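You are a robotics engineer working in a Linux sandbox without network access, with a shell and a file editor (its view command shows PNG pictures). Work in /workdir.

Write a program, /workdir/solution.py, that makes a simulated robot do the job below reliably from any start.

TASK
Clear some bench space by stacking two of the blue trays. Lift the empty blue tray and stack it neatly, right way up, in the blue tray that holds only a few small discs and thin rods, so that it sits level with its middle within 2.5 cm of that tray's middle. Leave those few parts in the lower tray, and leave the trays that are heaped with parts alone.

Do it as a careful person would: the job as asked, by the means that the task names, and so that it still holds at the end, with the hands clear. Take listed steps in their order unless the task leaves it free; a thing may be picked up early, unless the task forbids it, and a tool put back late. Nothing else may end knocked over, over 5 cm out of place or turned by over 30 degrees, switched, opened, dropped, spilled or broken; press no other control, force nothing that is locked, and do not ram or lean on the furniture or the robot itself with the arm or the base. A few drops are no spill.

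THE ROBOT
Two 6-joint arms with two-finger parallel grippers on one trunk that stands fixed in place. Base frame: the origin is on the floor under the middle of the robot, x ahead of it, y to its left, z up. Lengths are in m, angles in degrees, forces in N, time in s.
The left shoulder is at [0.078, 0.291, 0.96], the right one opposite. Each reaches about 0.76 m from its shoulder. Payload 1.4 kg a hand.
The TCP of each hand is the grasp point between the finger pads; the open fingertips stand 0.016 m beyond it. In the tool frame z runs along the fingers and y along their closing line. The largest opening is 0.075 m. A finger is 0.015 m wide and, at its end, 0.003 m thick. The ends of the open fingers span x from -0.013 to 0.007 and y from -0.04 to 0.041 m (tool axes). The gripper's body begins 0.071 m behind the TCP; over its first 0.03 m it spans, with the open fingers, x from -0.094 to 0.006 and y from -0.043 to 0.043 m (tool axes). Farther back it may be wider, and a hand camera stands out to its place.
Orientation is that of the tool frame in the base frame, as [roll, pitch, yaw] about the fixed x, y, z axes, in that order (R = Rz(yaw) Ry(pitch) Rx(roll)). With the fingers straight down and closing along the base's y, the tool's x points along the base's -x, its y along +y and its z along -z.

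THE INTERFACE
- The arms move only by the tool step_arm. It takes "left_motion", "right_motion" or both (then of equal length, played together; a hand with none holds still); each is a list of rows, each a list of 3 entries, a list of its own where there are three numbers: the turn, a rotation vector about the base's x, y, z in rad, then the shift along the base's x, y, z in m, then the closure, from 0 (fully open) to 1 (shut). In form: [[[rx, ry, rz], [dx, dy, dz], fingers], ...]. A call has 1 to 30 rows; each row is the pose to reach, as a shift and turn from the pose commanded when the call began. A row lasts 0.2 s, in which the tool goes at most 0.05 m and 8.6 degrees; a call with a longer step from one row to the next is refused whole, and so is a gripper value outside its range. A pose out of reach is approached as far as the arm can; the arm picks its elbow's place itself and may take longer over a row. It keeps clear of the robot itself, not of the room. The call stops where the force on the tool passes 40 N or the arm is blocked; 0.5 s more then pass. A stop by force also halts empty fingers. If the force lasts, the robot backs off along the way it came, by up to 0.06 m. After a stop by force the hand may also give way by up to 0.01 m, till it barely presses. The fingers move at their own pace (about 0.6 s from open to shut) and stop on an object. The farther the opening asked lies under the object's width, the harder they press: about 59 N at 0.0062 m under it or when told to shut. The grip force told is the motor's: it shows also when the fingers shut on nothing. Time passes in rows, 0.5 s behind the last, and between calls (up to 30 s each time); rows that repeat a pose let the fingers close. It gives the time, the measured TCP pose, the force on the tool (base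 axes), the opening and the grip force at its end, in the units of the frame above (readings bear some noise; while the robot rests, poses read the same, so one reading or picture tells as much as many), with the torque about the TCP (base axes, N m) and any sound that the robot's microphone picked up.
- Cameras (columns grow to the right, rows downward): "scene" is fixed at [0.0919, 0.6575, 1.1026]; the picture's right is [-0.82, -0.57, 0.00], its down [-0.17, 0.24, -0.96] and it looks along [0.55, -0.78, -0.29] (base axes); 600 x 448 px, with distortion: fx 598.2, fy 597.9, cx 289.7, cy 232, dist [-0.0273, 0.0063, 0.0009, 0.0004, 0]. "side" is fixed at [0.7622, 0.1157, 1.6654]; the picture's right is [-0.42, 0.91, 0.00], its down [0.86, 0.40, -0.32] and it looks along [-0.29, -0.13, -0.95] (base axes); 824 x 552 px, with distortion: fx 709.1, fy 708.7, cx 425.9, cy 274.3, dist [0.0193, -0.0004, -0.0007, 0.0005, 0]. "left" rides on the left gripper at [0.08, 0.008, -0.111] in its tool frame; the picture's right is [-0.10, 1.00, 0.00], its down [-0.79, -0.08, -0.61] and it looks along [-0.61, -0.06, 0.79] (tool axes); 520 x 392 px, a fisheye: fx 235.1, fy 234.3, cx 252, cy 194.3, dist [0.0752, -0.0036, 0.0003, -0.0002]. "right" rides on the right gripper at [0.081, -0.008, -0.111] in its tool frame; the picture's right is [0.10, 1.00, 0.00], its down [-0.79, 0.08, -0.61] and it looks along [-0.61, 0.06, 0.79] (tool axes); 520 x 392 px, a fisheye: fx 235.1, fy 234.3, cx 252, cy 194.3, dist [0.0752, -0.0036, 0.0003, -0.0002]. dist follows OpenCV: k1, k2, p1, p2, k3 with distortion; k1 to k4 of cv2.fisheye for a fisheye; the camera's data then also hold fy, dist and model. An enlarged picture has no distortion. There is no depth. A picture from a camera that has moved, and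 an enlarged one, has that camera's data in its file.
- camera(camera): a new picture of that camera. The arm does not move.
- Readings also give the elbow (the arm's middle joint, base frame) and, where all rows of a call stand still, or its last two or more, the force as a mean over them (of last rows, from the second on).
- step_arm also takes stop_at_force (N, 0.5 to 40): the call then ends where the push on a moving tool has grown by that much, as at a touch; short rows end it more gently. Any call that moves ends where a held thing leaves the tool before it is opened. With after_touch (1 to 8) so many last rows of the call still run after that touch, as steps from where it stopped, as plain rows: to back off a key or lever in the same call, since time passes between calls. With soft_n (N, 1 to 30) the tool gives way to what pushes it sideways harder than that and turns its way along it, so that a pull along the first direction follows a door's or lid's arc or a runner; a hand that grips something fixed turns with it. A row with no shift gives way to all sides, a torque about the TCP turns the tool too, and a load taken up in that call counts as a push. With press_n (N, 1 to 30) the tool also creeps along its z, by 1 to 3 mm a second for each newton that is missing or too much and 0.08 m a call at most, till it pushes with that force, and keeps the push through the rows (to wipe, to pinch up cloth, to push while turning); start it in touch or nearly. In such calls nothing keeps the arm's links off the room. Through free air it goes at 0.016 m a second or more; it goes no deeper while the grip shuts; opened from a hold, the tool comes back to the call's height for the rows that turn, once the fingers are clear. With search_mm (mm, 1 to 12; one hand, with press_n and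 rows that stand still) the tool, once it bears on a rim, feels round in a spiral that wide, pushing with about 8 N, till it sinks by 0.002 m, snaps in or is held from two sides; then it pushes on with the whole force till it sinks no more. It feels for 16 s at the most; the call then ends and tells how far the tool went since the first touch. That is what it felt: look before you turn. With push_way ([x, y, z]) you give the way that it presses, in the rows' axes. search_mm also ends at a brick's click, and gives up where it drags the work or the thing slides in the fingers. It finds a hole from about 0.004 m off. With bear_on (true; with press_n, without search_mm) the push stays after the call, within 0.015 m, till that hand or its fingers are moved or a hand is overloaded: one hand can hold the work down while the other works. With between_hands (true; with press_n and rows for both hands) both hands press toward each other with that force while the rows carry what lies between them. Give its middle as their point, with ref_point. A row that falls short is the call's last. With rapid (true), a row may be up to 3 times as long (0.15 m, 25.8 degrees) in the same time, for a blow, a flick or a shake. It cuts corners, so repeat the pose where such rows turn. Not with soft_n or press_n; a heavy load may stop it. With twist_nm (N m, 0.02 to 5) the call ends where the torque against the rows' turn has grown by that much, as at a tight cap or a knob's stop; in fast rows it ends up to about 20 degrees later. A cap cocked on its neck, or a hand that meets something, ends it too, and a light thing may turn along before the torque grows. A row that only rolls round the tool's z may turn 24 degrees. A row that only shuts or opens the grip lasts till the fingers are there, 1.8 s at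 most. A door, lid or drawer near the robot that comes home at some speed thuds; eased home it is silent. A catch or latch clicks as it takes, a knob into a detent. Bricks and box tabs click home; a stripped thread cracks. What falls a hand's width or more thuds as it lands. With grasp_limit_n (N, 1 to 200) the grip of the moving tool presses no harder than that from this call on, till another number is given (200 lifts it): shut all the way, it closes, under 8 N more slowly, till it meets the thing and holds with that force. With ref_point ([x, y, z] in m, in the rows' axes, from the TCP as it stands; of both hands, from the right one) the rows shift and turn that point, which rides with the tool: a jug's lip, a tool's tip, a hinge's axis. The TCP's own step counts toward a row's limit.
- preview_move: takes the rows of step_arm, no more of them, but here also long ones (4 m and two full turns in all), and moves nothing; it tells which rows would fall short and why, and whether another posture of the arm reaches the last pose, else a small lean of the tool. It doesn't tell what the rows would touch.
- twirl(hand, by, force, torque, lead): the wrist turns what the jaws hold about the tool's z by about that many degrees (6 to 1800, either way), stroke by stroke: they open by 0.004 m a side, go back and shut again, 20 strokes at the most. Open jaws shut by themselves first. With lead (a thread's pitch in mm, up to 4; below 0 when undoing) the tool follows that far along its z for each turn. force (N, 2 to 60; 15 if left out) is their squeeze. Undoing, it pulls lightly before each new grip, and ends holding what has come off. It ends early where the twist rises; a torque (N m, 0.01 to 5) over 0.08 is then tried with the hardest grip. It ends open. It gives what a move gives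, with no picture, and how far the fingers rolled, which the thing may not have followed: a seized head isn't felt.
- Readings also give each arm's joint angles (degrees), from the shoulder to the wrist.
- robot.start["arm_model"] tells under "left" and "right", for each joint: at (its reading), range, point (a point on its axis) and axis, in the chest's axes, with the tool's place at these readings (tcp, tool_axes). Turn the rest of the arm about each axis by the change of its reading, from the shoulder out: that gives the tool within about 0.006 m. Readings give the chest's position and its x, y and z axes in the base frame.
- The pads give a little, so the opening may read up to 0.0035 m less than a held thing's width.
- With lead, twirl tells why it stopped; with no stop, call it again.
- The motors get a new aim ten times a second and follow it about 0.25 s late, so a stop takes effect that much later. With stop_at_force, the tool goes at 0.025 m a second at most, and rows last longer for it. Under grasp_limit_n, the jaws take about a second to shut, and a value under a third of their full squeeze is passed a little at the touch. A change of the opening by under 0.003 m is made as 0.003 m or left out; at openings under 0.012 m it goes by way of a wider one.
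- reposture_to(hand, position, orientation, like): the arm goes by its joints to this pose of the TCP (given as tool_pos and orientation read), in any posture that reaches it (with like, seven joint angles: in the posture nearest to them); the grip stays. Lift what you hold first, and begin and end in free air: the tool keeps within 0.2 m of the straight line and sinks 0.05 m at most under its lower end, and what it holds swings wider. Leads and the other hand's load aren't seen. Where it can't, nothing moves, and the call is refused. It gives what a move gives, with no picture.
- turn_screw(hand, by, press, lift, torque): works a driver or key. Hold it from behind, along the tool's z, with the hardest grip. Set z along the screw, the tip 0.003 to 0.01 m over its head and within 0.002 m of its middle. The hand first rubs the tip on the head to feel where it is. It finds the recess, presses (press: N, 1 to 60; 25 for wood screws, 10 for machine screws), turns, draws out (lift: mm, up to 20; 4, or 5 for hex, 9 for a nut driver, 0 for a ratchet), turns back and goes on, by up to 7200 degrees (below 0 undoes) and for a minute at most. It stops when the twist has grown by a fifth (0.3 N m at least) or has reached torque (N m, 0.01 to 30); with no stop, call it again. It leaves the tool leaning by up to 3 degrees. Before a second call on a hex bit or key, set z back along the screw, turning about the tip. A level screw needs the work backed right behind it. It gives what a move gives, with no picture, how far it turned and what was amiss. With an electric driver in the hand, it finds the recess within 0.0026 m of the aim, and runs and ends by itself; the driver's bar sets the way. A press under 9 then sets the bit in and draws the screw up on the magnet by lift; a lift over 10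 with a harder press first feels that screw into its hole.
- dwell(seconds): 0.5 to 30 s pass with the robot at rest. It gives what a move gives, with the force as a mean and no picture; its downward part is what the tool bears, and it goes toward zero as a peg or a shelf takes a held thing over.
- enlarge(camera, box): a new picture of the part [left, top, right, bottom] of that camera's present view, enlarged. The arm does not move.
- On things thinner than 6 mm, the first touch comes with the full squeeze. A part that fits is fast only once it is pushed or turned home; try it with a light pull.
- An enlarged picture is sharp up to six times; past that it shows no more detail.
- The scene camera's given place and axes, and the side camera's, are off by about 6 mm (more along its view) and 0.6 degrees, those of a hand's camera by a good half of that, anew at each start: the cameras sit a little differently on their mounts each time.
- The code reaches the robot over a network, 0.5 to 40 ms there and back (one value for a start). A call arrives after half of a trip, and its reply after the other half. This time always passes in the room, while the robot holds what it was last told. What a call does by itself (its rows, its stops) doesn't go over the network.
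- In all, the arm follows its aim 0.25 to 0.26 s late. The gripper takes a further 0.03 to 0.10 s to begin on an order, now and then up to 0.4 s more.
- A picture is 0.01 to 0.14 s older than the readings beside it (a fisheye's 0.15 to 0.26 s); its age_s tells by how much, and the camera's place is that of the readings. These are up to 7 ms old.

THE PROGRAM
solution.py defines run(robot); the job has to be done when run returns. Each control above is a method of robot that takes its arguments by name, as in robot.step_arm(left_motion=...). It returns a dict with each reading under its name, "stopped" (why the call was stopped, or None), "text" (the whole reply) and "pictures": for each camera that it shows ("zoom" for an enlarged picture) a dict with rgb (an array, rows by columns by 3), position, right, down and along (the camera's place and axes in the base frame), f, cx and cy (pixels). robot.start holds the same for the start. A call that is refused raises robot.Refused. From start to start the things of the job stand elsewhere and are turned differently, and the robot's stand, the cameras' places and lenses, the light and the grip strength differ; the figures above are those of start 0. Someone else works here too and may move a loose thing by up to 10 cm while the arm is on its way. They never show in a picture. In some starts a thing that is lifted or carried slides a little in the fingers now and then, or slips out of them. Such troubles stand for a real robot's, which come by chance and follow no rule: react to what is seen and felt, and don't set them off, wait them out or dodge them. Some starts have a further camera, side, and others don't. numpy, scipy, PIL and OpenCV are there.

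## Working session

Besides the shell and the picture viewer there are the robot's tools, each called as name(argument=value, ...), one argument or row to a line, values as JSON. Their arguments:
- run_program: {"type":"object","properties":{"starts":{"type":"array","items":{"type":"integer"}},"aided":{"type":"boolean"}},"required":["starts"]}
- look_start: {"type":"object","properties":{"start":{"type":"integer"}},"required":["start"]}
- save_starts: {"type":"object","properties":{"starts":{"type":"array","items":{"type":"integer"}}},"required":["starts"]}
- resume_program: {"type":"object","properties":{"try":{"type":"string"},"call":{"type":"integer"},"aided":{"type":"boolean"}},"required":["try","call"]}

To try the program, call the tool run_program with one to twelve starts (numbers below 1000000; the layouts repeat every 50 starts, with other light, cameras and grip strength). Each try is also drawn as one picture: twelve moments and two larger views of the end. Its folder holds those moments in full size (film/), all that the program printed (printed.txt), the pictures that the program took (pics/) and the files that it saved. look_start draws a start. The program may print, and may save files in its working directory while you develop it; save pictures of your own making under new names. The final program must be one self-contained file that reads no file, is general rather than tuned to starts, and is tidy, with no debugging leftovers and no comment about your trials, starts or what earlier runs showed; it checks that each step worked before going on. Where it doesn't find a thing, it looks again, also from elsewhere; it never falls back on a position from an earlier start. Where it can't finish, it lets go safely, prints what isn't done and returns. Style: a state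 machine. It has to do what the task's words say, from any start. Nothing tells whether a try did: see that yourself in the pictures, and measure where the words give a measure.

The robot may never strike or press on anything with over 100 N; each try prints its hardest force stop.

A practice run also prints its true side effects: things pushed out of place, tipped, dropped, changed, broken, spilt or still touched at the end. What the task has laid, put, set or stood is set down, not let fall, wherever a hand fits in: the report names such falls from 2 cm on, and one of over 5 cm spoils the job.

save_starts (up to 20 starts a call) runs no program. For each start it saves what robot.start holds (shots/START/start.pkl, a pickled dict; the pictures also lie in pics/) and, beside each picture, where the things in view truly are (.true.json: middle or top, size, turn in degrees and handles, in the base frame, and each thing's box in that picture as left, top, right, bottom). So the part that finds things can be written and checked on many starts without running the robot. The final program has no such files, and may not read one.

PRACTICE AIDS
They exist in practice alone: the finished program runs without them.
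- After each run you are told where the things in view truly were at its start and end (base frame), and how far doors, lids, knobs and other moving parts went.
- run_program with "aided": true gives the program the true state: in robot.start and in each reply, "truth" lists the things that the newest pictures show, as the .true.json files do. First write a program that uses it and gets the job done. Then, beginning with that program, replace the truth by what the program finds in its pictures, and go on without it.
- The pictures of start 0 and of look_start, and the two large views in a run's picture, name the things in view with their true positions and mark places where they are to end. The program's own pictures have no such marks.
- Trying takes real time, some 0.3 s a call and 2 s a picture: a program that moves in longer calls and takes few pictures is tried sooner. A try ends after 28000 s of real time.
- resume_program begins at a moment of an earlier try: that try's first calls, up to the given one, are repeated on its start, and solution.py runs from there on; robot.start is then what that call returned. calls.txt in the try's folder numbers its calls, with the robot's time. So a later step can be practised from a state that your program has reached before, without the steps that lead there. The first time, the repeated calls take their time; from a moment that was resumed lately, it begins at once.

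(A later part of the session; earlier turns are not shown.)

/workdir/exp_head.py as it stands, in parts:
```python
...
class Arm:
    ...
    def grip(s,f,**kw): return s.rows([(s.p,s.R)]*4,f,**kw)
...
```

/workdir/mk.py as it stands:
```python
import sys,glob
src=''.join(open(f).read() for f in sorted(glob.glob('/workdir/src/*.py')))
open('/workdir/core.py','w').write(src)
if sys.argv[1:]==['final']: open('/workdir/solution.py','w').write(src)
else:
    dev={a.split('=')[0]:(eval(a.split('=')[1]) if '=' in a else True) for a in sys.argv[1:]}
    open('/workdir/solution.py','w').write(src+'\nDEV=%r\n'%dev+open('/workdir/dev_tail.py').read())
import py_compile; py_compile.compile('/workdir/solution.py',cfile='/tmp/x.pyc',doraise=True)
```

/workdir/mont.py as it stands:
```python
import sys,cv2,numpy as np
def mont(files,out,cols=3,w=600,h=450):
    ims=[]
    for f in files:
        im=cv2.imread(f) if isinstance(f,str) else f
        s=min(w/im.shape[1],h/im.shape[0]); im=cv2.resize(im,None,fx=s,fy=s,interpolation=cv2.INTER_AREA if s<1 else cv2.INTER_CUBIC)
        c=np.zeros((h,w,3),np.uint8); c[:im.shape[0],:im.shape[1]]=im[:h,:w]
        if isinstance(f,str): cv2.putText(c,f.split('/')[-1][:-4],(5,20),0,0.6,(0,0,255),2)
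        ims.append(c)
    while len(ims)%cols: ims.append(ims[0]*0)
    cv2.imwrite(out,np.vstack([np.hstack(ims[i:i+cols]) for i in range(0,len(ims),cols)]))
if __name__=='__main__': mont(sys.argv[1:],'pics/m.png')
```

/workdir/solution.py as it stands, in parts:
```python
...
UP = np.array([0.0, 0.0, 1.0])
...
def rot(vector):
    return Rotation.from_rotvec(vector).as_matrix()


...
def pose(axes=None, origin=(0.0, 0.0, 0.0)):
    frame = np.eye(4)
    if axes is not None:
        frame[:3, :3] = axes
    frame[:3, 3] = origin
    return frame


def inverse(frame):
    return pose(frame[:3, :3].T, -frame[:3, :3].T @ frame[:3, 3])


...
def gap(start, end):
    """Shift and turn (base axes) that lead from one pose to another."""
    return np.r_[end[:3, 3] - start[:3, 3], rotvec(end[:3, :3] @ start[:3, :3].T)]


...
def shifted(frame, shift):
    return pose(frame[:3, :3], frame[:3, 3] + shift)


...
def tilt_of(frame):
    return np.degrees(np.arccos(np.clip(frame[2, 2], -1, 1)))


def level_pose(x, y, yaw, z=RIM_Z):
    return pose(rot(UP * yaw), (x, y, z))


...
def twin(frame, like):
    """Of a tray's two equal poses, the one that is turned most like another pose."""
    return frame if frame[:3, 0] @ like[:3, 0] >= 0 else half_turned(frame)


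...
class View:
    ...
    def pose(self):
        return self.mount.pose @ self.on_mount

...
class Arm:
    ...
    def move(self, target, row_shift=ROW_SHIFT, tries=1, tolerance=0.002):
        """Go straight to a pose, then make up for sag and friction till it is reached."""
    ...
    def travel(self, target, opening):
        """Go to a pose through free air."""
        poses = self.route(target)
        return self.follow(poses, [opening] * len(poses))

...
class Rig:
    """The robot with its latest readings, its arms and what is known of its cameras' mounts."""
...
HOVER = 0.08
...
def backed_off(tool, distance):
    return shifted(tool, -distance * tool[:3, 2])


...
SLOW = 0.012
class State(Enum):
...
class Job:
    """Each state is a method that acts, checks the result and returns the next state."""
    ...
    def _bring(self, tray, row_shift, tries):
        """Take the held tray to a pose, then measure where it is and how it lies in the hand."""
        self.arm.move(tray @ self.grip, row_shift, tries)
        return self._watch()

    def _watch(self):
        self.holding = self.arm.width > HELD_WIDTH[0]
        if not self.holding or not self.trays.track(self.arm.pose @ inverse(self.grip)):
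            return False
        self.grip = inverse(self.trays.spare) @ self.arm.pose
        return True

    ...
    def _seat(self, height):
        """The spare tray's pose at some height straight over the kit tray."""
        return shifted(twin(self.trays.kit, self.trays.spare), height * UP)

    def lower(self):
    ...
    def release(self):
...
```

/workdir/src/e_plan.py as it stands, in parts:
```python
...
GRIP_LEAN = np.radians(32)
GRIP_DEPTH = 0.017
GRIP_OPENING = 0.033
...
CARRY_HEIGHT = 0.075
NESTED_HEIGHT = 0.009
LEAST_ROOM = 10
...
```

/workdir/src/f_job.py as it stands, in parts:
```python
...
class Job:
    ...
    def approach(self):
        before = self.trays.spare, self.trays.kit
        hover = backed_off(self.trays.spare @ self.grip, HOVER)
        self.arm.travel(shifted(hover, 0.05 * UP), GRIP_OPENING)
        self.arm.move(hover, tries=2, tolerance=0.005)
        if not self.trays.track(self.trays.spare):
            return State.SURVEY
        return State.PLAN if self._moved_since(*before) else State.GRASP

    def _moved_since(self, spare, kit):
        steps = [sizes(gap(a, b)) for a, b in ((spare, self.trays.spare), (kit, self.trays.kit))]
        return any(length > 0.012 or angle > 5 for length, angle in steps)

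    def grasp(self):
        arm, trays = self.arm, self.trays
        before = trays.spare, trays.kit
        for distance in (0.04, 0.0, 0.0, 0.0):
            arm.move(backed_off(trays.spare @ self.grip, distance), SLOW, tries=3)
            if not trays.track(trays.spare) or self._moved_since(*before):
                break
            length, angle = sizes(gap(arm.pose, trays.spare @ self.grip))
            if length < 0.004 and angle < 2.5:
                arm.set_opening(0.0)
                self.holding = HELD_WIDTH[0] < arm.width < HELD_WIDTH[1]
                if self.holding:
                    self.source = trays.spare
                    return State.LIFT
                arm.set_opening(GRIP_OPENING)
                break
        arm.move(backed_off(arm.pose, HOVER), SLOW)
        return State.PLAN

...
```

View /workdir/pics/m.png

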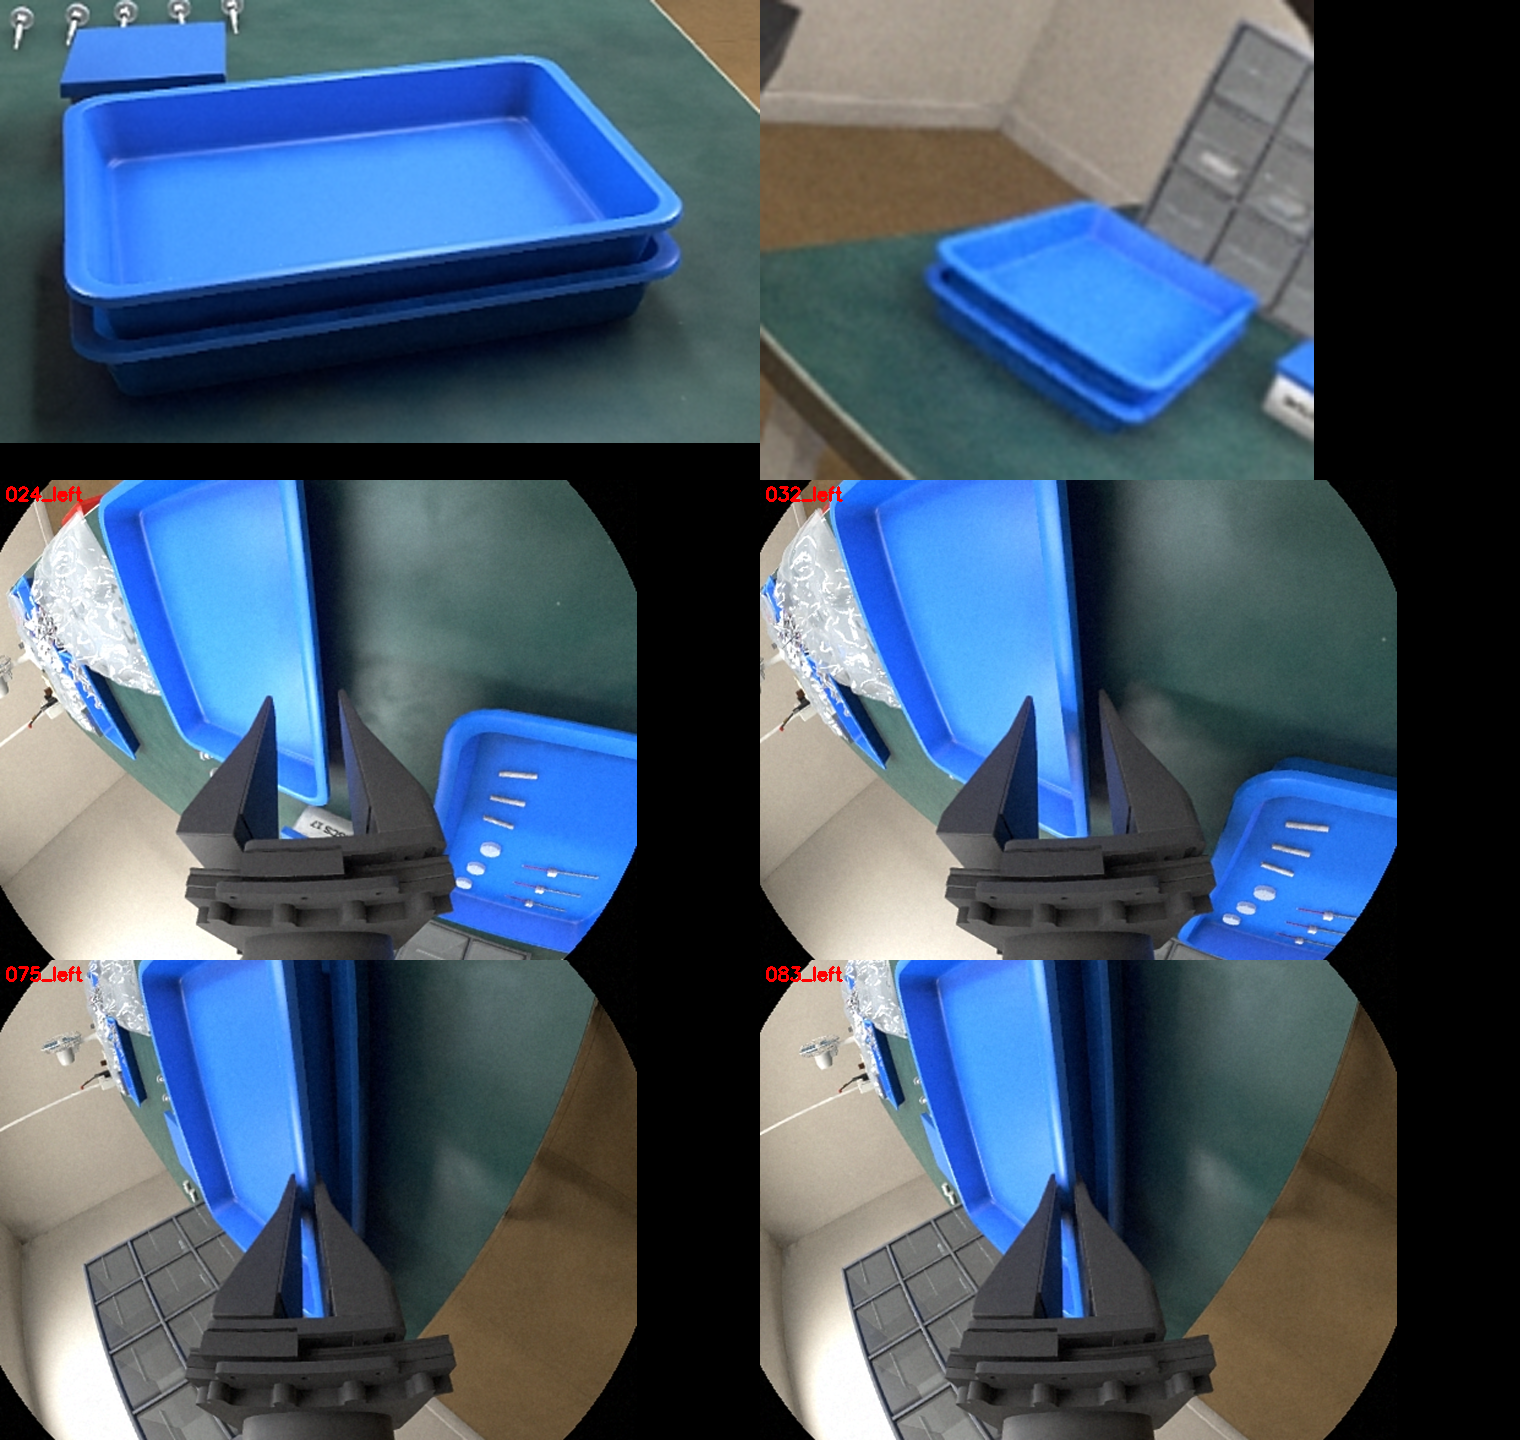

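```bash
cd /workdir && cat > exp_press.py <<'EOF'

def _t(r):
    r=r.camera(camera='side')
    return {t['name']:(t['centre'],t['yaw'],t['tilt'],t['foot_top_z']) for t in r['truth'] if 'tray' in t['name']}
def run(robot):
    job=Job(robot); st=State.SURVEY
    while st is not State.LOWER: st=getattr(job,st.name.lower())()
    arm=job.arm
    for off in [(0.003,0),(0.005,0),(0.008,0),(0.012,0),(0,0.005),(0,-0.008),(-0.007,0.007),(0,0)]:
        for h in (0.05,0.042,0.042):
            job._bring(job._seat(h)@pose(origin=(*off,0)),SLOW,3)
        print('OFF',off,'above',(inverse(twin(job.trays.kit,job.trays.spare))@job.trays.spare)[:3,3].round(4),_t(robot))
        arm.move(shifted(arm.pose,-0.05*UP),0.005)
        job._watch()
        print('   down',(inverse(twin(job.trays.kit,job.trays.spare))@job.trays.spare)[:3,3].round(4),round(tilt_of(job.trays.spare),1),_t(robot),job.rig.readings[arm.hand+'_ft_force'],job.grip[:3,2].round(2))
    job.release(); print('released',_t(robot))
    k=job.trays.kit
    T=pose(rot([0,np.pi,0])@np.eye(3),k[:3,3]+[0,0,0.12])
    T=pose(rot(UP*0.5)@T[:3,:3],T[:3,3])
    arm.travel(T,0.0); arm.move(shifted(T,-0.08*UP))
    for i in range(5):
        arm.move(shifted(arm.pose,-0.02*UP),0.005)
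        print('press',arm.pose[:3,3].round(3),job.rig.readings[arm.hand+'_ft_force'],_t(robot))
    arm.move(shifted(arm.pose,0.2*UP))
EOF
sed -i 's/^GRIP_DEPTH = 0.017/GRIP_DEPTH = 0.021/; s/^NESTED_HEIGHT = 0.009/NESTED_HEIGHT = 0.028/' src/e_plan.py && python mk.py final && cat exp_press.py >> solution.py
```

```text
(no output)
```

run_program(
  starts=[0],
  aided=true,
)

```text
start 0: the program ran to its end; ended at 236 s after 337 calls; force stops 0; side effects: kit tray was pushed out of place; picture: runs/006_start0/film.png
truly, at the start (base frame, m): spare tray middle [0.627, -0.125, 0.768], turned 135.0 degrees; kit tray middle [0.504, 0.182, 0.768], turned -39.0 degrees; wired heater core middle [0.507, 0.211, 0.757], turned 56.0 degrees; insulating sleeve middle [0.5, 0.084, 0.755], turned 61.0 degrees; insulating sleeve middle [0.517, 0.105, 0.755], turned 52.0 degrees; insulating sleeve middle [0.534, 0.126, 0.755], turned 43.0 degrees; wired heater core middle [0.528, 0.242, 0.757], turned 52.0 degrees; wired heater core middle [0.548, 0.272, 0.757], turned 49.0 degrees
truly, at the end (base frame, m): spare tray middle [0.412, 0.225, 0.793], turned 145.0 degrees; kit tray middle [0.404, 0.23, 0.768], turned -35.0 degrees; disc tub lid middle [0.728, 0.12, 0.798], turned -45.0 degrees; disc tub middle [0.728, 0.12, 0.775], turned -45.0 degrees; middle left small parts cabinet drawer middle [0.7, 0.481, 0.887], slid to 0.0 (shut 0.0, open 0.125); top left small parts cabinet drawer middle [0.7, 0.481, 0.984], slid to 0.0 (shut 0.0, open 0.125); middle second small parts cabinet drawer middle [0.768, 0.413, 0.887], slid to 0.0 (shut 0.0, open 0.125); top second small parts cabinet drawer middle [0.768, 0.413, 0.984], slid to 0.0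 (shut 0.0, open 0.125); bottom left small parts cabinet drawer middle [0.7, 0.481, 0.79], slid to 0.0 (shut 0.0, open 0.125); bottom second small parts cabinet drawer middle [0.768, 0.413, 0.79], slid to 0.0 (shut 0.0, open 0.125); middle third small parts cabinet drawer middle [0.837, 0.344, 0.887], slid to 0.0 (shut 0.0, open 0.125); top third small parts cabinet drawer middle [0.837, 0.344, 0.984], slid to 0.0 (shut 0.0, open 0.125); bottom third small parts cabinet drawer middle [0.837, 0.344, 0.79], slid to 0.0 (shut 0.0, open 0.125)
truly, parts that move: top left small parts cabinet drawer slides from 0 (shut) to 125 (open) mm: 0 at the start, 0 to 0 on the way, 0 at the end; top second small parts cabinet drawer slides from 0 (shut) to 125 (open) mm: 0 at the start, 0 to 0 on the way, 0 at the end; middle left small parts cabinet drawer slides from 0 (shut) to 125 (open) mm: 0 at the start, 0 to 0 on the way, 0 at the end; middle second small parts cabinet drawer slides from 0 (shut) to 125 (open) mm: 0 at the start, 0 to 0 on the way, 0 at the end; middle third small parts cabinet drawer slides from 0 (shut) to 125 (open) mm: 0 at the start, 0 to 0 on the way, 0 at the end; bottom second small parts cabinet drawer slides from 0 (shut) to 125 (open) mm: 0 at the start, 0 to 0 on the way, 0 at the end; bottom left small parts cabinet drawer slides from 0 (shut) to 125 (open) mm: 0 at the start, 0 to 0 on the way, 0 at the end; bottom third small parts cabinet drawer slides from 0 (shut) to 125 (open) mm: 0 at the start, 0 to 0 on the way, 0 at the end
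0, 0.005) above [-0.0001  0.006   0.0413] {'spare tray': ([0.462, 0.196, 0.807], 143.0, 0, [0.789, 0.825]), 'kit tray': ([0.467, 0.202, 0.768], -37.0, 0, [0.75, 0.786])}
   down [-0.0165  0.0012  0.0272] 8.1 {'spare tray': ([0.478, 0.189, 0.794], 141.0, 8, [0.761, 0.826]), 'kit tray': ([0.466, 0.202, 0.768], -37.0, 0, [0.75, 0.786])} [-1.2, 0.3, 5.7] [-0.52 -0.06 -0.85]
OFF (0, -0.008) above [-0.0004 -0.0083  0.0423] {'spare tray': ([0.462, 0.212, 0.809], 142.0, 0, [0.79, 0.829]), 'kit tray': ([0.457, 0.207, 0.768], -37.0, 0, [0.75, 0.786])}
   down [-0.0261 -0.0209  0.0382] 10.7 {'spare tray': ([0.493, 0.207, 0.806], 140.0, 11, [0.757, 0.855]), 'kit tray': ([0.458, 0.207, 0.768], -37.0, 0, [0.75, 0.786])} [-2.4, -1.5, 8.7] [-0.57  0.01 -0.82]
OFF (-0.007, 0.007) above [-0.0064  0.0056  0.0402] {'spare tray': ([0.45, 0.193, 0.809], 145.0, 1, [0.789, 0.828]), 'kit tray': ([0.448, 0.205, 0.768], -35.0, 0, [0.75, 0.786])}
   down [-0.0258  0.014   0.0398] 12.8 {'spare tray': ([0.462, 0.175, 0.807], 140.0, 13, [0.753, 0.861]), 'kit tray': ([0.448, 0.205, 0.768], -35.0, 0, [0.75, 0.786])} [-0.3, 0.3, 7.5] [-0.55 -0.12 -0.83]
OFF (0, 0) above [ 0.0015 -0.0009  0.0414] {'spare tray': ([0.432, 0.214, 0.809], 145.0, 1, [0.789, 0.829]), 'kit tray': ([0.433, 0.213, 0.768], -35.0, 0, [0.75, 0.786])}
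   down [-0.0031 -0.003   0.0307] 6.9 {'spare tray': ([0.449, 0.209, 0.797], 144.0, 7, [0.762, 0.832]), 'kit tray': ([0.444, 0.21, 0.768], -36.0, 0, [0.75, 0.786])} [-7.8, 0.2, 15.1] [-0.54 -0.15 -0.83]
released {'spare tray': ([0.412, 0.225, 0.793], 145.0, 7, [0.762, 0.825]), 'kit tray': ([0.404, 0.23, 0.768], -35.0, 0, [0.75, 0.786])}
press [0.449 0.202 0.809] [0.1, -0.8, 2.1] {'spare tray': ([0.412, 0.225, 0.793], 145.0, 7, [0.762, 0.825]), 'kit tray': ([0.404, 0.23, 0.768], -35.0, 0, [0.75, 0.786])}
press [0.449 0.202 0.79 ] [2.2, 0.6, 2.0] {'spare tray': ([0.412, 0.225, 0.793], 145.0, 7, [0.762, 0.825]), 'kit tray': ([0.404, 0.23, 0.768], -35.0, 0, [0.75, 0.786])}
press [0.449 0.202 0.789] [2.0, -0.5, 10.0] {'spare tray': ([0.412, 0.225, 0.793], 145.0, 7, [0.762, 0.825]), 'kit tray': ([0.404, 0.23, 0.768], -35.0, 0, [0.75, 0.786])}
press [0.45  0.202 0.788] [-2.3, 0.9, 17.7] {'spare tray': ([0.412, 0.225, 0.793], 145.0, 7, [0.762, 0.825]), 'kit tray': ([0.404, 0.23, 0.768], -35.0, 0, [0.75, 0.786])}
press [0.45  0.202 0.787] [-4.9, 2.6, 24.9] {'spare tray': ([0.412, 0.225, 0.793], 145.0, 7, [0.762, 0.825]), 'kit tray': ([0.404, 0.23, 0.768], -35.0, 0, [0.75, 0.786])}
```

```bash
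cd /workdir && head -9 runs/006_start0/printed.txt; python mont.py runs/006_start0/pics/$(ls runs/006_start0/pics | grep scene.png | tail -1) runs/006_start0/film/11* runs/006_start0/pics/$(ls runs/006_start0/pics | grep side.png | tail -6 | head -1)
```

```text
OFF (0.003, 0) above [ 0.0037 -0.0024  0.0406] {'spare tray': ([0.502, 0.184, 0.807], 142.0, 0, [0.787, 0.826]), 'kit tray': ([0.504, 0.182, 0.768], -39.0, 0, [0.75, 0.786])}
   down [-0.0061 -0.0025  0.0275] 7.3 {'spare tray': ([0.515, 0.173, 0.793], 141.0, 8, [0.761, 0.826]), 'kit tray': ([0.508, 0.18, 0.768], -39.0, 0, [0.75, 0.786])} [-1.2, 0.2, 6.6] [-0.56  0.02 -0.83]
OFF (0.005, 0) above [0.0054 0.0022 0.0425] {'spare tray': ([0.488, 0.186, 0.809], 142.0, 0, [0.79, 0.828]), 'kit tray': ([0.495, 0.186, 0.768], -38.0, 0, [0.75, 0.786])}
   down [-0.0038 -0.0024  0.028 ] 6.3 {'spare tray': ([0.502, 0.181, 0.794], 141.0, 7, [0.763, 0.826]), 'kit tray': ([0.496, 0.186, 0.768], -38.0, 0, [0.75, 0.786])} [-1.3, 0.2, 5.5] [-0.5   0.02 -0.87]
OFF (0.008, 0) above [0.0088 0.0015 0.0406] {'spare tray': ([0.475, 0.198, 0.806], 143.0, 1, [0.786, 0.827]), 'kit tray': ([0.484, 0.195, 0.768], -37.0, 0, [0.75, 0.786])}
   down [-0.0031 -0.0041  0.0299] 5.7 {'spare tray': ([0.492, 0.193, 0.796], 143.0, 6, [0.765, 0.827]), 'kit tray': ([0.487, 0.195, 0.768], -37.0, 0, [0.75, 0.786])} [-4.3, 1.3, 11.6] [-0.51  0.05 -0.86]
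OFF (0.012, 0) above [0.013  0.0013 0.0423] {'spare tray': ([0.454, 0.209, 0.808], 143.0, 0, [0.789, 0.827]), 'kit tray': ([0.466, 0.203, 0.768], -37.0, 0, [0.75, 0.786])}
   down [0.0017 0.0056 0.0338] 8.6 {'spare tray': ([0.462, 0.196, 0.8], 142.0, 9, [0.755, 0.844]), 'kit tray': ([0.467, 0.202, 0.768], -37.0, 0, [0.75, 0.786])} [-3.9, 1.8, 12.5] [-0.61  0.02 -0.79]
OFF (0, 0.005) above [-0.0001  0.006   0.0413] {'spare tray': ([0.462, 0.196, 0.807], 143.0, 0, [0.789, 0.825]), 'kit tray': ([0.467, 0.202, 0.768], -37.0, 0, [0.75, 0.786])}
```

View /workdir/pics/m.png

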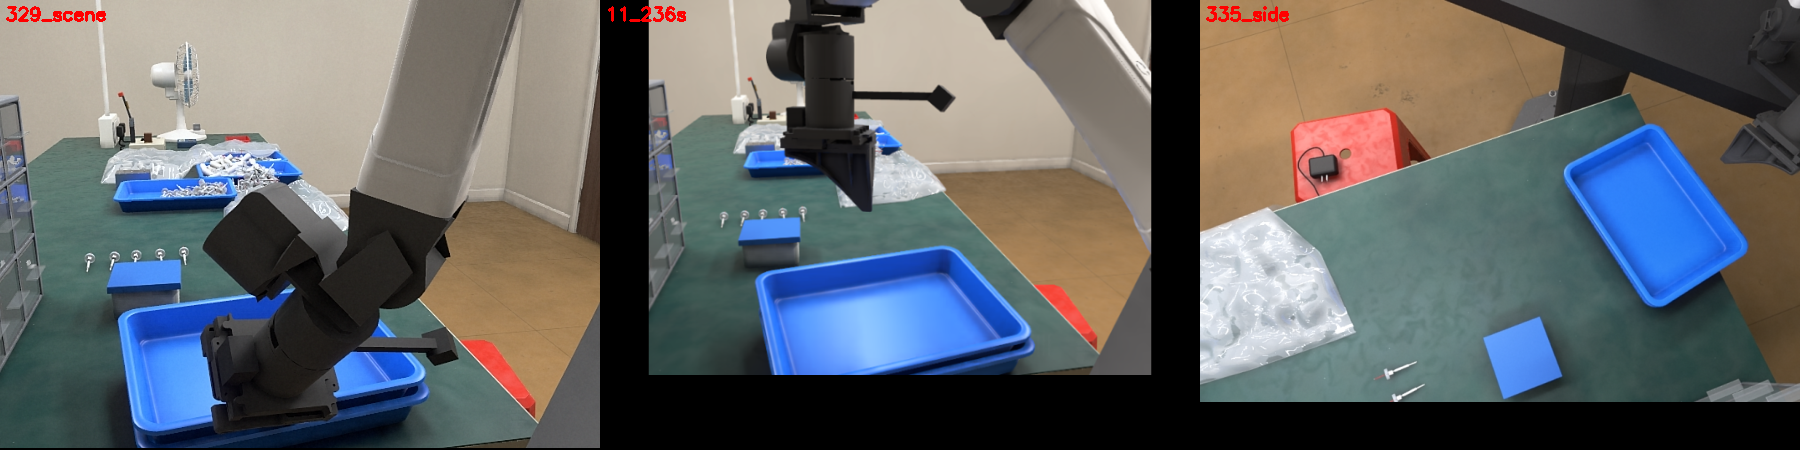

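```bash
cd /workdir && tail -8 runs/005_start0/calls.txt | cut -c1-200; cat > exp_press2.py <<'EOF'

def _t(r):
    r=r.camera(camera='side')
    return {t['name'][:3]:(t['centre'],t['yaw'],t['tilt']) for t in r['truth'] if 'tray' in t['name']}
def run(robot):
    s=dict(robot.dwell(seconds=0.5)); s['arm_model']=MODEL; s['pictures']={}
    class R:
        start=s
        def __getattr__(self,n): return getattr(robot,n)
    rig=Rig(R()); arm=rig.arms['left']
    k=level_pose(0.506,0.181,np.radians(141))
    T=pose(rot(UP*0.0)@rot([0,np.pi,0]),k[:3,3]+[0,0,0.12])
    arm.travel(T,0.0); arm.move(shifted(T,-0.08*UP),tries=3)
    for i in range(6):
        arm.move(shifted(arm.pose,-0.017*UP),0.005)
        print('press',arm.pose[:3,3].round(3),rig.readings[arm.hand+'_ft_force'],_t(robot))
    arm.move(shifted(arm.pose,0.12*UP),0.01); print('up',_t(robot))
    for d in [(0.06,0),(-0.06,0),(0,0.09),(0,-0.09)]:
        T2=shifted(T,k[:3,:3]@np.r_[d,-0.07])
        arm.move(T2,tries=3)
        for i in range(4):
            arm.move(shifted(arm.pose,-0.017*UP),0.005)
        print('press',d,arm.pose[:3,3].round(3),rig.readings[arm.hand+'_ft_force'],_t(robot))
        arm.move(shifted(arm.pose,0.1*UP),0.01); print('up',_t(robot))
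EOF
python mk.py final && python -c "
import pickle
print('MODEL=',repr(pickle.load(open('shots/0/start.pkl','rb'))['arm_model']))" >> solution.py && cat exp_press2.py >> solution.py
```

```text
87 70.8 s step_arm
88 71.7 s step_arm
89 76.0 s step_arm
90 77.0 s dwell
91 77.0 s camera
92 77.1 s camera
93 77.1 s camera
94 77.1 s camera
```

resume_program(
  try="005_start0",
  call=90,
  aided=true,
)

```text
start 0: the program ran to its end; ended at 137 s after 57 calls; force stops 0; side effects: none; picture: runs/007_start0/film.png
truly, at the start (base frame, m): spare tray middle [0.627, -0.125, 0.768], turned 135.0 degrees; kit tray middle [0.504, 0.182, 0.768], turned -39.0 degrees; wired heater core middle [0.507, 0.211, 0.757], turned 56.0 degrees; insulating sleeve middle [0.5, 0.084, 0.755], turned 61.0 degrees; insulating sleeve middle [0.517, 0.105, 0.755], turned 52.0 degrees; insulating sleeve middle [0.534, 0.126, 0.755], turned 43.0 degrees; wired heater core middle [0.528, 0.242, 0.757], turned 52.0 degrees; wired heater core middle [0.548, 0.272, 0.757], turned 49.0 degrees
truly, at the end (base frame, m): spare tray middle [0.507, 0.18, 0.796], turned 141.0 degrees; kit tray middle [0.506, 0.18, 0.768], turned -39.0 degrees; wired heater core middle [0.53, 0.241, 0.757], turned 52.0 degrees; wired heater core middle [0.509, 0.21, 0.757], turned 56.0 degrees; disc tub lid middle [0.728, 0.12, 0.798], turned -45.0 degrees; disc tub middle [0.728, 0.12, 0.775], turned -45.0 degrees; middle second small parts cabinet drawer middle [0.768, 0.413, 0.887], slid to 0.0 (shut 0.0, open 0.125); middle left small parts cabinet drawer middle [0.7, 0.481, 0.887], slid to 0.0 (shut 0.0, open 0.125); bottom second small parts cabinet drawer middle [0.768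, 0.413, 0.79], slid to 0.0 (shut 0.0, open 0.125); bottom left small parts cabinet drawer middle [0.7, 0.481, 0.79], slid to 0.0 (shut 0.0, open 0.125); top second small parts cabinet drawer middle [0.768, 0.413, 0.984], slid to 0.0 (shut 0.0, open 0.125); middle third small parts cabinet drawer middle [0.837, 0.344, 0.887], slid to 0.0 (shut 0.0, open 0.125); top left small parts cabinet drawer middle [0.7, 0.481, 0.984], slid to 0.0 (shut 0.0, open 0.125); bottom third small parts cabinet drawer middle [0.837, 0.344, 0.79], slid to 0.0 (shut 0.0, open 0.125); top third small parts cabinet drawer middle [0.837, 0.344, 0.984], slid to 0.0 (shut 0.0, open 0.125); middle right small parts cabinet drawer middle [0.906, 0.276, 0.887], slid to 0.0 (shut 0.0, open 0.125)
truly, parts that move: top left small parts cabinet drawer slides from 0 (shut) to 125 (open) mm: 0 at the start, 0 to 0 on the way, 0 at the end; middle second small parts cabinet drawer slides from 0 (shut) to 125 (open) mm: 0 at the start, 0 to 0 on the way, 0 at the end; middle left small parts cabinet drawer slides from 0 (shut) to 125 (open) mm: 0 at the start, 0 to 0 on the way, 0 at the end; bottom left small parts cabinet drawer slides from 0 (shut) to 125 (open) mm: 0 at the start, 0 to 0 on the way, 0 at the end; top second small parts cabinet drawer slides from 0 (shut) to 125 (open) mm: 0 at the start, 0 to 0 on the way, 0 at the end; bottom second small parts cabinet drawer slides from 0 (shut) to 125 (open) mm: 0 at the start, 0 to 0 on the way, 0 at the end; middle third small parts cabinet drawer slides from 0 (shut) to 125 (open) mm: 0 at the start, 0 to 0 on the way, 0 at the end; bottom third small parts cabinet drawer slides from 0 (shut) to 125 (open) mm: 0 at the start, 0 to 0 on the way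, 0 at the end
press [0.509 0.179 0.816] [7.2, -1.2, 0.4] {'spa': ([0.507, 0.18, 0.796], 141.0, 1), 'kit': ([0.506, 0.181, 0.768], -39.0, 0)}
press [0.512 0.179 0.806] [2.3, 0.0, 1.3] {'spa': ([0.507, 0.18, 0.796], 141.0, 1), 'kit': ([0.506, 0.181, 0.768], -39.0, 0)}
press [0.513 0.178 0.798] [1.9, 0.1, 4.5] {'spa': ([0.507, 0.18, 0.796], 141.0, 1), 'kit': ([0.506, 0.181, 0.768], -39.0, 0)}
press [0.513 0.178 0.796] [3.5, -0.7, 10.7] {'spa': ([0.507, 0.18, 0.796], 141.0, 1), 'kit': ([0.506, 0.181, 0.768], -39.0, 0)}
press [0.513 0.178 0.796] [0.3, 1.3, 16.0] {'spa': ([0.507, 0.18, 0.796], 141.0, 1), 'kit': ([0.506, 0.181, 0.768], -39.0, 0)}
press [0.513 0.179 0.795] [3.9, -0.7, 19.8] {'spa': ([0.507, 0.18, 0.796], 141.0, 1), 'kit': ([0.506, 0.18, 0.768], -39.0, 0)}
up {'spa': ([0.507, 0.18, 0.796], 141.0, 1), 'kit': ([0.506, 0.18, 0.768], -39.0, 0)}
press (0.06, 0) [0.464 0.218 0.795] [1.1, -0.9, 10.3] {'spa': ([0.507, 0.18, 0.796], 141.0, 1), 'kit': ([0.506, 0.18, 0.768], -39.0, 0)}
up {'spa': ([0.507, 0.18, 0.796], 141.0, 1), 'kit': ([0.506, 0.18, 0.768], -39.0, 0)}
press (-0.06, 0) [0.521 0.169 0.798] [11.8, -2.2, 6.9] {'spa': ([0.507, 0.18, 0.796], 141.0, 1), 'kit': ([0.506, 0.18, 0.768], -39.0, 0)}
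up {'spa': ([0.507, 0.18, 0.796], 141.0, 1), 'kit': ([0.506, 0.18, 0.768], -39.0, 0)}
press (0, 0.09) [0.453 0.109 0.797] [2.5, -0.5, 7.7] {'spa': ([0.507, 0.18, 0.796], 141.0, 1), 'kit': ([0.506, 0.18, 0.768], -39.0, 0)}
up {'spa': ([0.507, 0.18, 0.796], 141.0, 1), 'kit': ([0.506, 0.18, 0.768], -39.0, 0)}
press (0, -0.09) [0.533 0.218 0.797] [6.9, -1.2, 6.7] {'spa': ([0.507, 0.18, 0.796], 141.0, 1), 'kit': ([0.506, 0.18, 0.768], -39.0, 0)}
up {'spa': ([0.507, 0.18, 0.796], 141.0, 1), 'kit': ([0.506, 0.18, 0.768], -39.0, 0)}
```

```bash
cd /workdir && cat > exp_funnel.py <<'EOF'

def _t(r):
    r=r.camera(camera='side')
    T={t['name'][:3]:t for t in r['truth'] if 'tray' in t['name']}
    s,k=T['spa'],T['kit']
    d=rot(UP*np.radians(s['yaw'])).T@(np.array(s['centre'])-k['centre'])
    return 'true rel',(d*1000).round(0),'tilt',s['tilt'],'kit',k['centre'][:2],k['yaw']
def run(robot):
    np.set_printoptions(suppress=True)
    job=Job(robot); st=State.SURVEY
    while st is not State.LOWER: st=getattr(job,st.name.lower())()
    arm=job.arm
    def rel():
        g=gap(np.eye(4),inverse(twin(job.trays.kit,job.trays.spare))@job.trays.spare)
        return np.r_[g[:3]*1000,np.degrees(g[3:])].round(1)
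    for off in [(0,0),(0.003,0),(-0.003,0),(0.005,0),(-0.005,0),(0.008,0),(0,0.004),(0,-0.004),(0,0.007),(0,-0.007),(0,0.011)]:
        for h in (0.05,0.043):
            arm.move(job._seat(h)@pose(origin=(*off,0))@job.grip,SLOW,6,0.001); job._watch()
        print('OFF',off,'above',rel(),*_t(robot))
        base=job._seat(0)@pose(origin=(*off,0))
        for h in (0.039,0.036,0.033,0.030,0.030):
            arm.move(shifted(base,h*UP)@job.grip,0.003,1)
        job._watch()
        print('    down',rel(),*_t(robot),job.rig.readings[arm.hand+'_ft_force'])
        for h in (0.035,0.04,0.045):
            arm.move(shifted(base,h*UP)@job.grip,0.005,1)
EOF
python mk.py final && cat exp_funnel.py >> solution.py
```

```text
(no output)
```

run_program(
  starts=[0],
  aided=true,
)

```text
start 0: the program crashed; ended at 30 s after 32 calls; force stops 0; side effects: spare tray was dragged, not carried; picture: runs/008_start0/film.png
truly, at the start (base frame, m): spare tray middle [0.627, -0.125, 0.768], turned 135.0 degrees; kit tray middle [0.504, 0.182, 0.768], turned -39.0 degrees; wired heater core middle [0.507, 0.211, 0.757], turned 56.0 degrees; insulating sleeve middle [0.5, 0.084, 0.755], turned 61.0 degrees; insulating sleeve middle [0.517, 0.105, 0.755], turned 52.0 degrees; insulating sleeve middle [0.534, 0.126, 0.755], turned 43.0 degrees; wired heater core middle [0.528, 0.242, 0.757], turned 52.0 degrees; wired heater core middle [0.548, 0.272, 0.757], turned 49.0 degrees
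truly, at the end (base frame, m): spare tray middle [0.607, -0.058, 0.768], turned 134.0 degrees; kit tray middle [0.504, 0.182, 0.768], turned -39.0 degrees; insulating sleeve middle [0.5, 0.084, 0.755], turned 61.0 degrees; insulating sleeve middle [0.517, 0.105, 0.755], turned 52.0 degrees; insulating sleeve middle [0.534, 0.126, 0.755], turned 43.0 degrees; burnt silicone disc middle [0.556, 0.16, 0.756], turned 41.0 degrees; wired heater core middle [0.507, 0.211, 0.757], turned 56.0 degrees; disc tub lid middle [0.728, 0.12, 0.798], turned -45.0 degrees; disc tub middle [0.728, 0.12, 0.775], turned -45.0 degrees; wired heater core middle [0.528, 0.242, 0.757], turned 52.0 degrees; wired heater core middle [0.548, 0.272, 0.757], turned 49.0 degrees; finished heater unit middle [0.835, -0.061, 0.757], turned 45.0 degrees; finished heater unit middle [0.862, -0.031, 0.757], turned 49.0 degrees; finished heater unit middle [0.892, 0.001, 0.757], turned 42.0 degrees; finished heater unit middle [0.917, 0.03, 0.757], turned 44.0 degrees
truly, parts that move: top left small parts cabinet drawer slides from 0 (shut) to 125 (open) mm: 0 at the start, 0 to 0 on the way, 0 at the end; top second small parts cabinet drawer slides from 0 (shut) to 125 (open) mm: 0 at the start, 0 to 0 on the way, 0 at the end; middle left small parts cabinet drawer slides from 0 (shut) to 125 (open) mm: 0 at the start, 0 to 0 on the way, 0 at the end
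Not done.
Traceback (most recent call last):
  File "solution.py", line 1009, in run
    while st is not State.LOWER: st=getattr(job,st.name.lower())()
                                    ~~~~~~~^^^^^^^^^^^^^^^^^^^^^
AttributeError: 'Job' object has no attribute 'end'
```

```bash
cd /workdir && cat runs/008_start0/printed.txt
```

```text
Not done.
Traceback (most recent call last):
  File "solution.py", line 1009, in run
    while st is not State.LOWER: st=getattr(job,st.name.lower())()
                                    ~~~~~~~^^^^^^^^^^^^^^^^^^^^^
AttributeError: 'Job' object has no attribute 'end'
```

View /workdir/runs/008_start0/film.png

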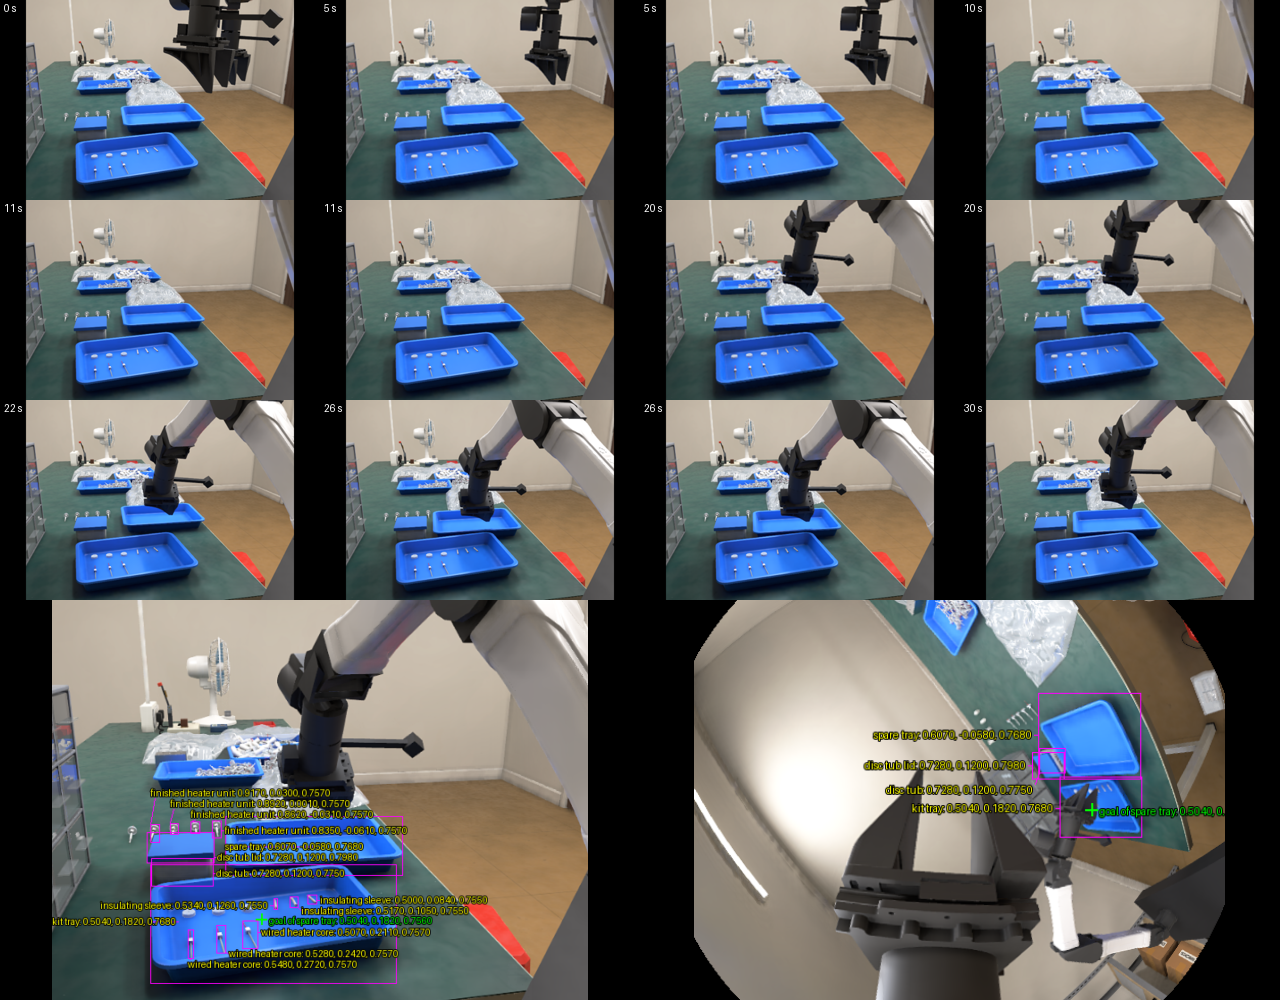

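```bash
cd /workdir && cat runs/008_start0/calls.txt | tr '\n' ';'; wc -l solution.py
```

```text
1 5.2 s step_arm;2 10.3 s step_arm;3 11.3 s dwell;4 11.3 s camera;5 11.4 s camera;6 11.4 s camera;7 11.4 s camera;8 14.5 s preview_move;9 20.2 s step_arm;10 21.3 s step_arm;11 22.4 s dwell;12 22.4 s camera;13 22.4 s camera;14 22.4 s camera;15 22.4 s camera;16 23.9 s step_arm;17 24.7 s step_arm;18 25.4 s step_arm;19 26.4 s dwell;20 26.4 s camera;21 26.4 s camera;22 26.4 s camera;23 26.5 s camera;24 29.1 s step_arm;25 29.4 s preview_move;26 29.5 s preview_move;27 29.5 s preview_move;28 29.5 s preview_move;29 29.5 s preview_move;30 29.6 s preview_move;31 29.6 s preview_move;32 29.6 s preview_move;1024 solution.py
```

```bash
cd /workdir && python - <<'EOF'
p='src/f_job.py'; s=open(p).read()
s=s.replace("return State.PLAN if self._moved_since(*before) else State.GRASP","return State.SURVEY if self._moved_since(*before) else State.GRASP")
s=s.replace("        arm.move(backed_off(arm.pose, HOVER), SLOW)\n        return State.PLAN","        arm.move(backed_off(arm.pose, HOVER), SLOW)\n        return State.SURVEY")
open(p,'w').write(s)
EOF
python mk.py final && cat exp_funnel.py >> solution.py
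```

```text
(no output)
```

run_program(
  starts=[0],
  aided=true,
)

```text
start 0: the program ran to its end; ended at 343 s after 462 calls; force stops 0; side effects: spare tray is still touched; picture: runs/009_start0/film.png
truly, at the start (base frame, m): spare tray middle [0.627, -0.125, 0.768], turned 135.0 degrees; kit tray middle [0.504, 0.182, 0.768], turned -39.0 degrees; wired heater core middle [0.507, 0.211, 0.757], turned 56.0 degrees; insulating sleeve middle [0.5, 0.084, 0.755], turned 61.0 degrees; insulating sleeve middle [0.517, 0.105, 0.755], turned 52.0 degrees; insulating sleeve middle [0.534, 0.126, 0.755], turned 43.0 degrees; wired heater core middle [0.528, 0.242, 0.757], turned 52.0 degrees; wired heater core middle [0.548, 0.272, 0.757], turned 49.0 degrees
truly, at the end (base frame, m): spare tray middle [0.49, 0.159, 0.813], turned 141.0 degrees; kit tray middle [0.501, 0.176, 0.768], turned -39.0 degrees; wired heater core middle [0.504, 0.206, 0.757], turned 56.0 degrees; wired heater core middle [0.524, 0.237, 0.757], turned 52.0 degrees; top left small parts cabinet drawer middle [0.7, 0.481, 0.984], slid to 0.0 (shut 0.0, open 0.125); wired heater core middle [0.545, 0.268, 0.757], turned 48.0 degrees; top second small parts cabinet drawer middle [0.768, 0.413, 0.984], slid to 0.0 (shut 0.0, open 0.125); plastic shell middle [0.669, 0.45, 0.869], turned 45.0 degrees; middle left small parts cabinet drawer middle [0.7, 0.481, 0.887], slid to 0.0 (shut 0.0, open 0.125); disc tub lid middle [0.728, 0.12, 0.798], turned -45.0 degrees; plastic shell middle [0.69, 0.472, 0.869], turned 49.0 degrees; disc tub middle [0.728, 0.12, 0.775], turned -45.0 degrees; plastic shell middle [0.711, 0.493, 0.869], turned 53.0 degrees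; fibre wick middle [0.738, 0.383, 0.867], turned 45.0 degrees; top third small parts cabinet drawer middle [0.837, 0.344, 0.984], slid to 0.0 (shut 0.0, open 0.125); middle second small parts cabinet drawer middle [0.768, 0.413, 0.887], slid to 0.0 (shut 0.0, open 0.125)
truly, parts that move: top left small parts cabinet drawer slides from 0 (shut) to 125 (open) mm: 0 at the start, 0 to 0 on the way, 0 at the end; top second small parts cabinet drawer slides from 0 (shut) to 125 (open) mm: 0 at the start, 0 to 0 on the way, 0 at the end; middle left small parts cabinet drawer slides from 0 (shut) to 125 (open) mm: 0 at the start, 0 to 0 on the way, 0 at the end; top third small parts cabinet drawer slides from 0 (shut) to 125 (open) mm: 0 at the start, 0 to 0 on the way, 0 at the end; middle second small parts cabinet drawer slides from 0 (shut) to 125 (open) mm: 0 at the start, 0 to 0 on the way, 0 at the end; bottom left small parts cabinet drawer slides from 0 (shut) to 125 (open) mm: 0 at the start, 0 to 0 on the way, 0 at the end; middle third small parts cabinet drawer slides from 0 (shut) to 125 (open) mm: 0 at the start, 0 to 0 on the way, 0 at the end; top right small parts cabinet drawer slides from 0 (shut) to 125 (open) mm: 0 at the start, 0 to 0 on the way, 0 at the end
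OFF (0, 0) above [ 0.2 -0.7 74.4  0.1 -0.  -0.3] true rel [ 1.  1. 42.] tilt 0 kit [0.504, 0.182] -39.0
    down [ 0.3 -0.6 29.6  0.1 -0.  -0.1] true rel [-1.  1. 29.] tilt 0 kit [0.504, 0.182] -39.0 [-3.2, -2.1, 0.6]
OFF (0.003, 0) above [ 3.2 -1.5 38.5  0.3  0.   0. ] true rel [ 2.  3. 40.] tilt 0 kit [0.504, 0.182] -39.0
    down [ 2.6 -0.6 34.1 -0.5  0.1 -0.1] true rel [ 1.  2. 35.] tilt 1 kit [0.504, 0.182] -39.0 [-0.4, -0.3, 1.3]
OFF (-0.003, 0) above [ 2.6 -0.6 34.1 -0.5  0.1 -0.1] true rel [-3.  2. 44.] tilt 0 kit [0.503, 0.181] -39.0
    down [-0.1  0.2 30.1 -0.5 -0.2  0.3] true rel [-1.  0. 33.] tilt 1 kit [0.503, 0.181] -39.0 [-3.0, -1.8, 0.0]
OFF (0.005, 0) above [ 4.8 -2.3 42.1  0.1  0.2 -0.1] true rel [ 4. -2. 44.] tilt 0 kit [0.503, 0.178] -39.0
    down [ 5.4 -1.6 34.2 -0.7 -0.4 -0.1] true rel [ 5. -2. 34.] tilt 1 kit [0.503, 0.178] -39.0 [-2.6, -1.4, -0.2]
OFF (-0.005, 0) above [ 5.4 -1.6 34.2 -0.7 -0.4 -0.1] true rel [-6.  0. 40.] tilt 0 kit [0.502, 0.177] -39.0
    down [ 5.4 -1.6 34.2 -0.7 -0.4 -0.1] true rel [-5. -3. 34.] tilt 1 kit [0.502, 0.177] -39.0 [-1.6, -0.7, 0.7]
OFF (0.008, 0) above [ 7.9 -1.1 46.7 -0.4 -0.2 -0.1] true rel [ 7. -1. 48.] tilt 0 kit [0.502, 0.177] -39.0
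    down [ 5.   0.9 33.9 -0.6 -0.2 -0.6] true rel [ 4. -2. 34.] tilt 1 kit [0.502, 0.177] -39.0 [-1.5, -2.4, 1.8]
OFF (0, 0.004) above [ 5.   0.9 33.9 -0.6 -0.2 -0.6] true rel [ 1.  1. 43.] tilt 0 kit [0.501, 0.176] -38.0
    down [ 0.9  1.6 29.8 -0.3  0.2  0.2] true rel [ 0.  0. 31.] tilt 1 kit [0.501, 0.176] -38.0 [-1.0, -1.7, 0.4]
OFF (0, -0.004) above [ 0.9  1.6 29.8 -0.3  0.2  0.2] true rel [-2. -5. 43.] tilt 0 kit [0.501, 0.176] -39.0
    down [-0.7  1.7 30.4 -0.5  0.1 -0.1] true rel [-2. -7. 34.] tilt 1 kit [0.501, 0.176] -39.0 [-1.7, -1.0, 1.3]
OFF (0, 0.007) above [-0.7  1.7 30.4 -0.5  0.1 -0.1] true rel [-0. -1. 47.] tilt 0 kit [0.501, 0.176] -39.0
    down [ 0.3  1.8 28.7  0.2 -0.1 -0.2] true rel [-1. -1. 31.] tilt 0 kit [0.501, 0.176] -39.0 [-3.1, -2.7, -0.3]
OFF (0, -0.007) above [ 0.3  1.8 28.7  0.2 -0.1 -0.2] true rel [-2. -9. 45.] tilt 0 kit [0.501, 0.176] -39.0
    down [-0.3 -8.1 30.8 -0.3 -0.1  0.1] true rel [ -2. -10.  35.] tilt 1 kit [0.501, 0.176] -39.0 [-4.2, -3.3, 0.1]
OFF (0, 0.011) above [ 0.6 -0.5 38.2 -0.1  0.   0.1] true rel [-2.  7. 45.] tilt 0 kit [0.501, 0.176] -39.0
    down [ 0.6 -0.5 38.2 -0.1  0.   0.1] true rel [-2. 19. 43.] tilt 1 kit [0.501, 0.176] -39.0 [-1.9, -1.6, -0.3]
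```

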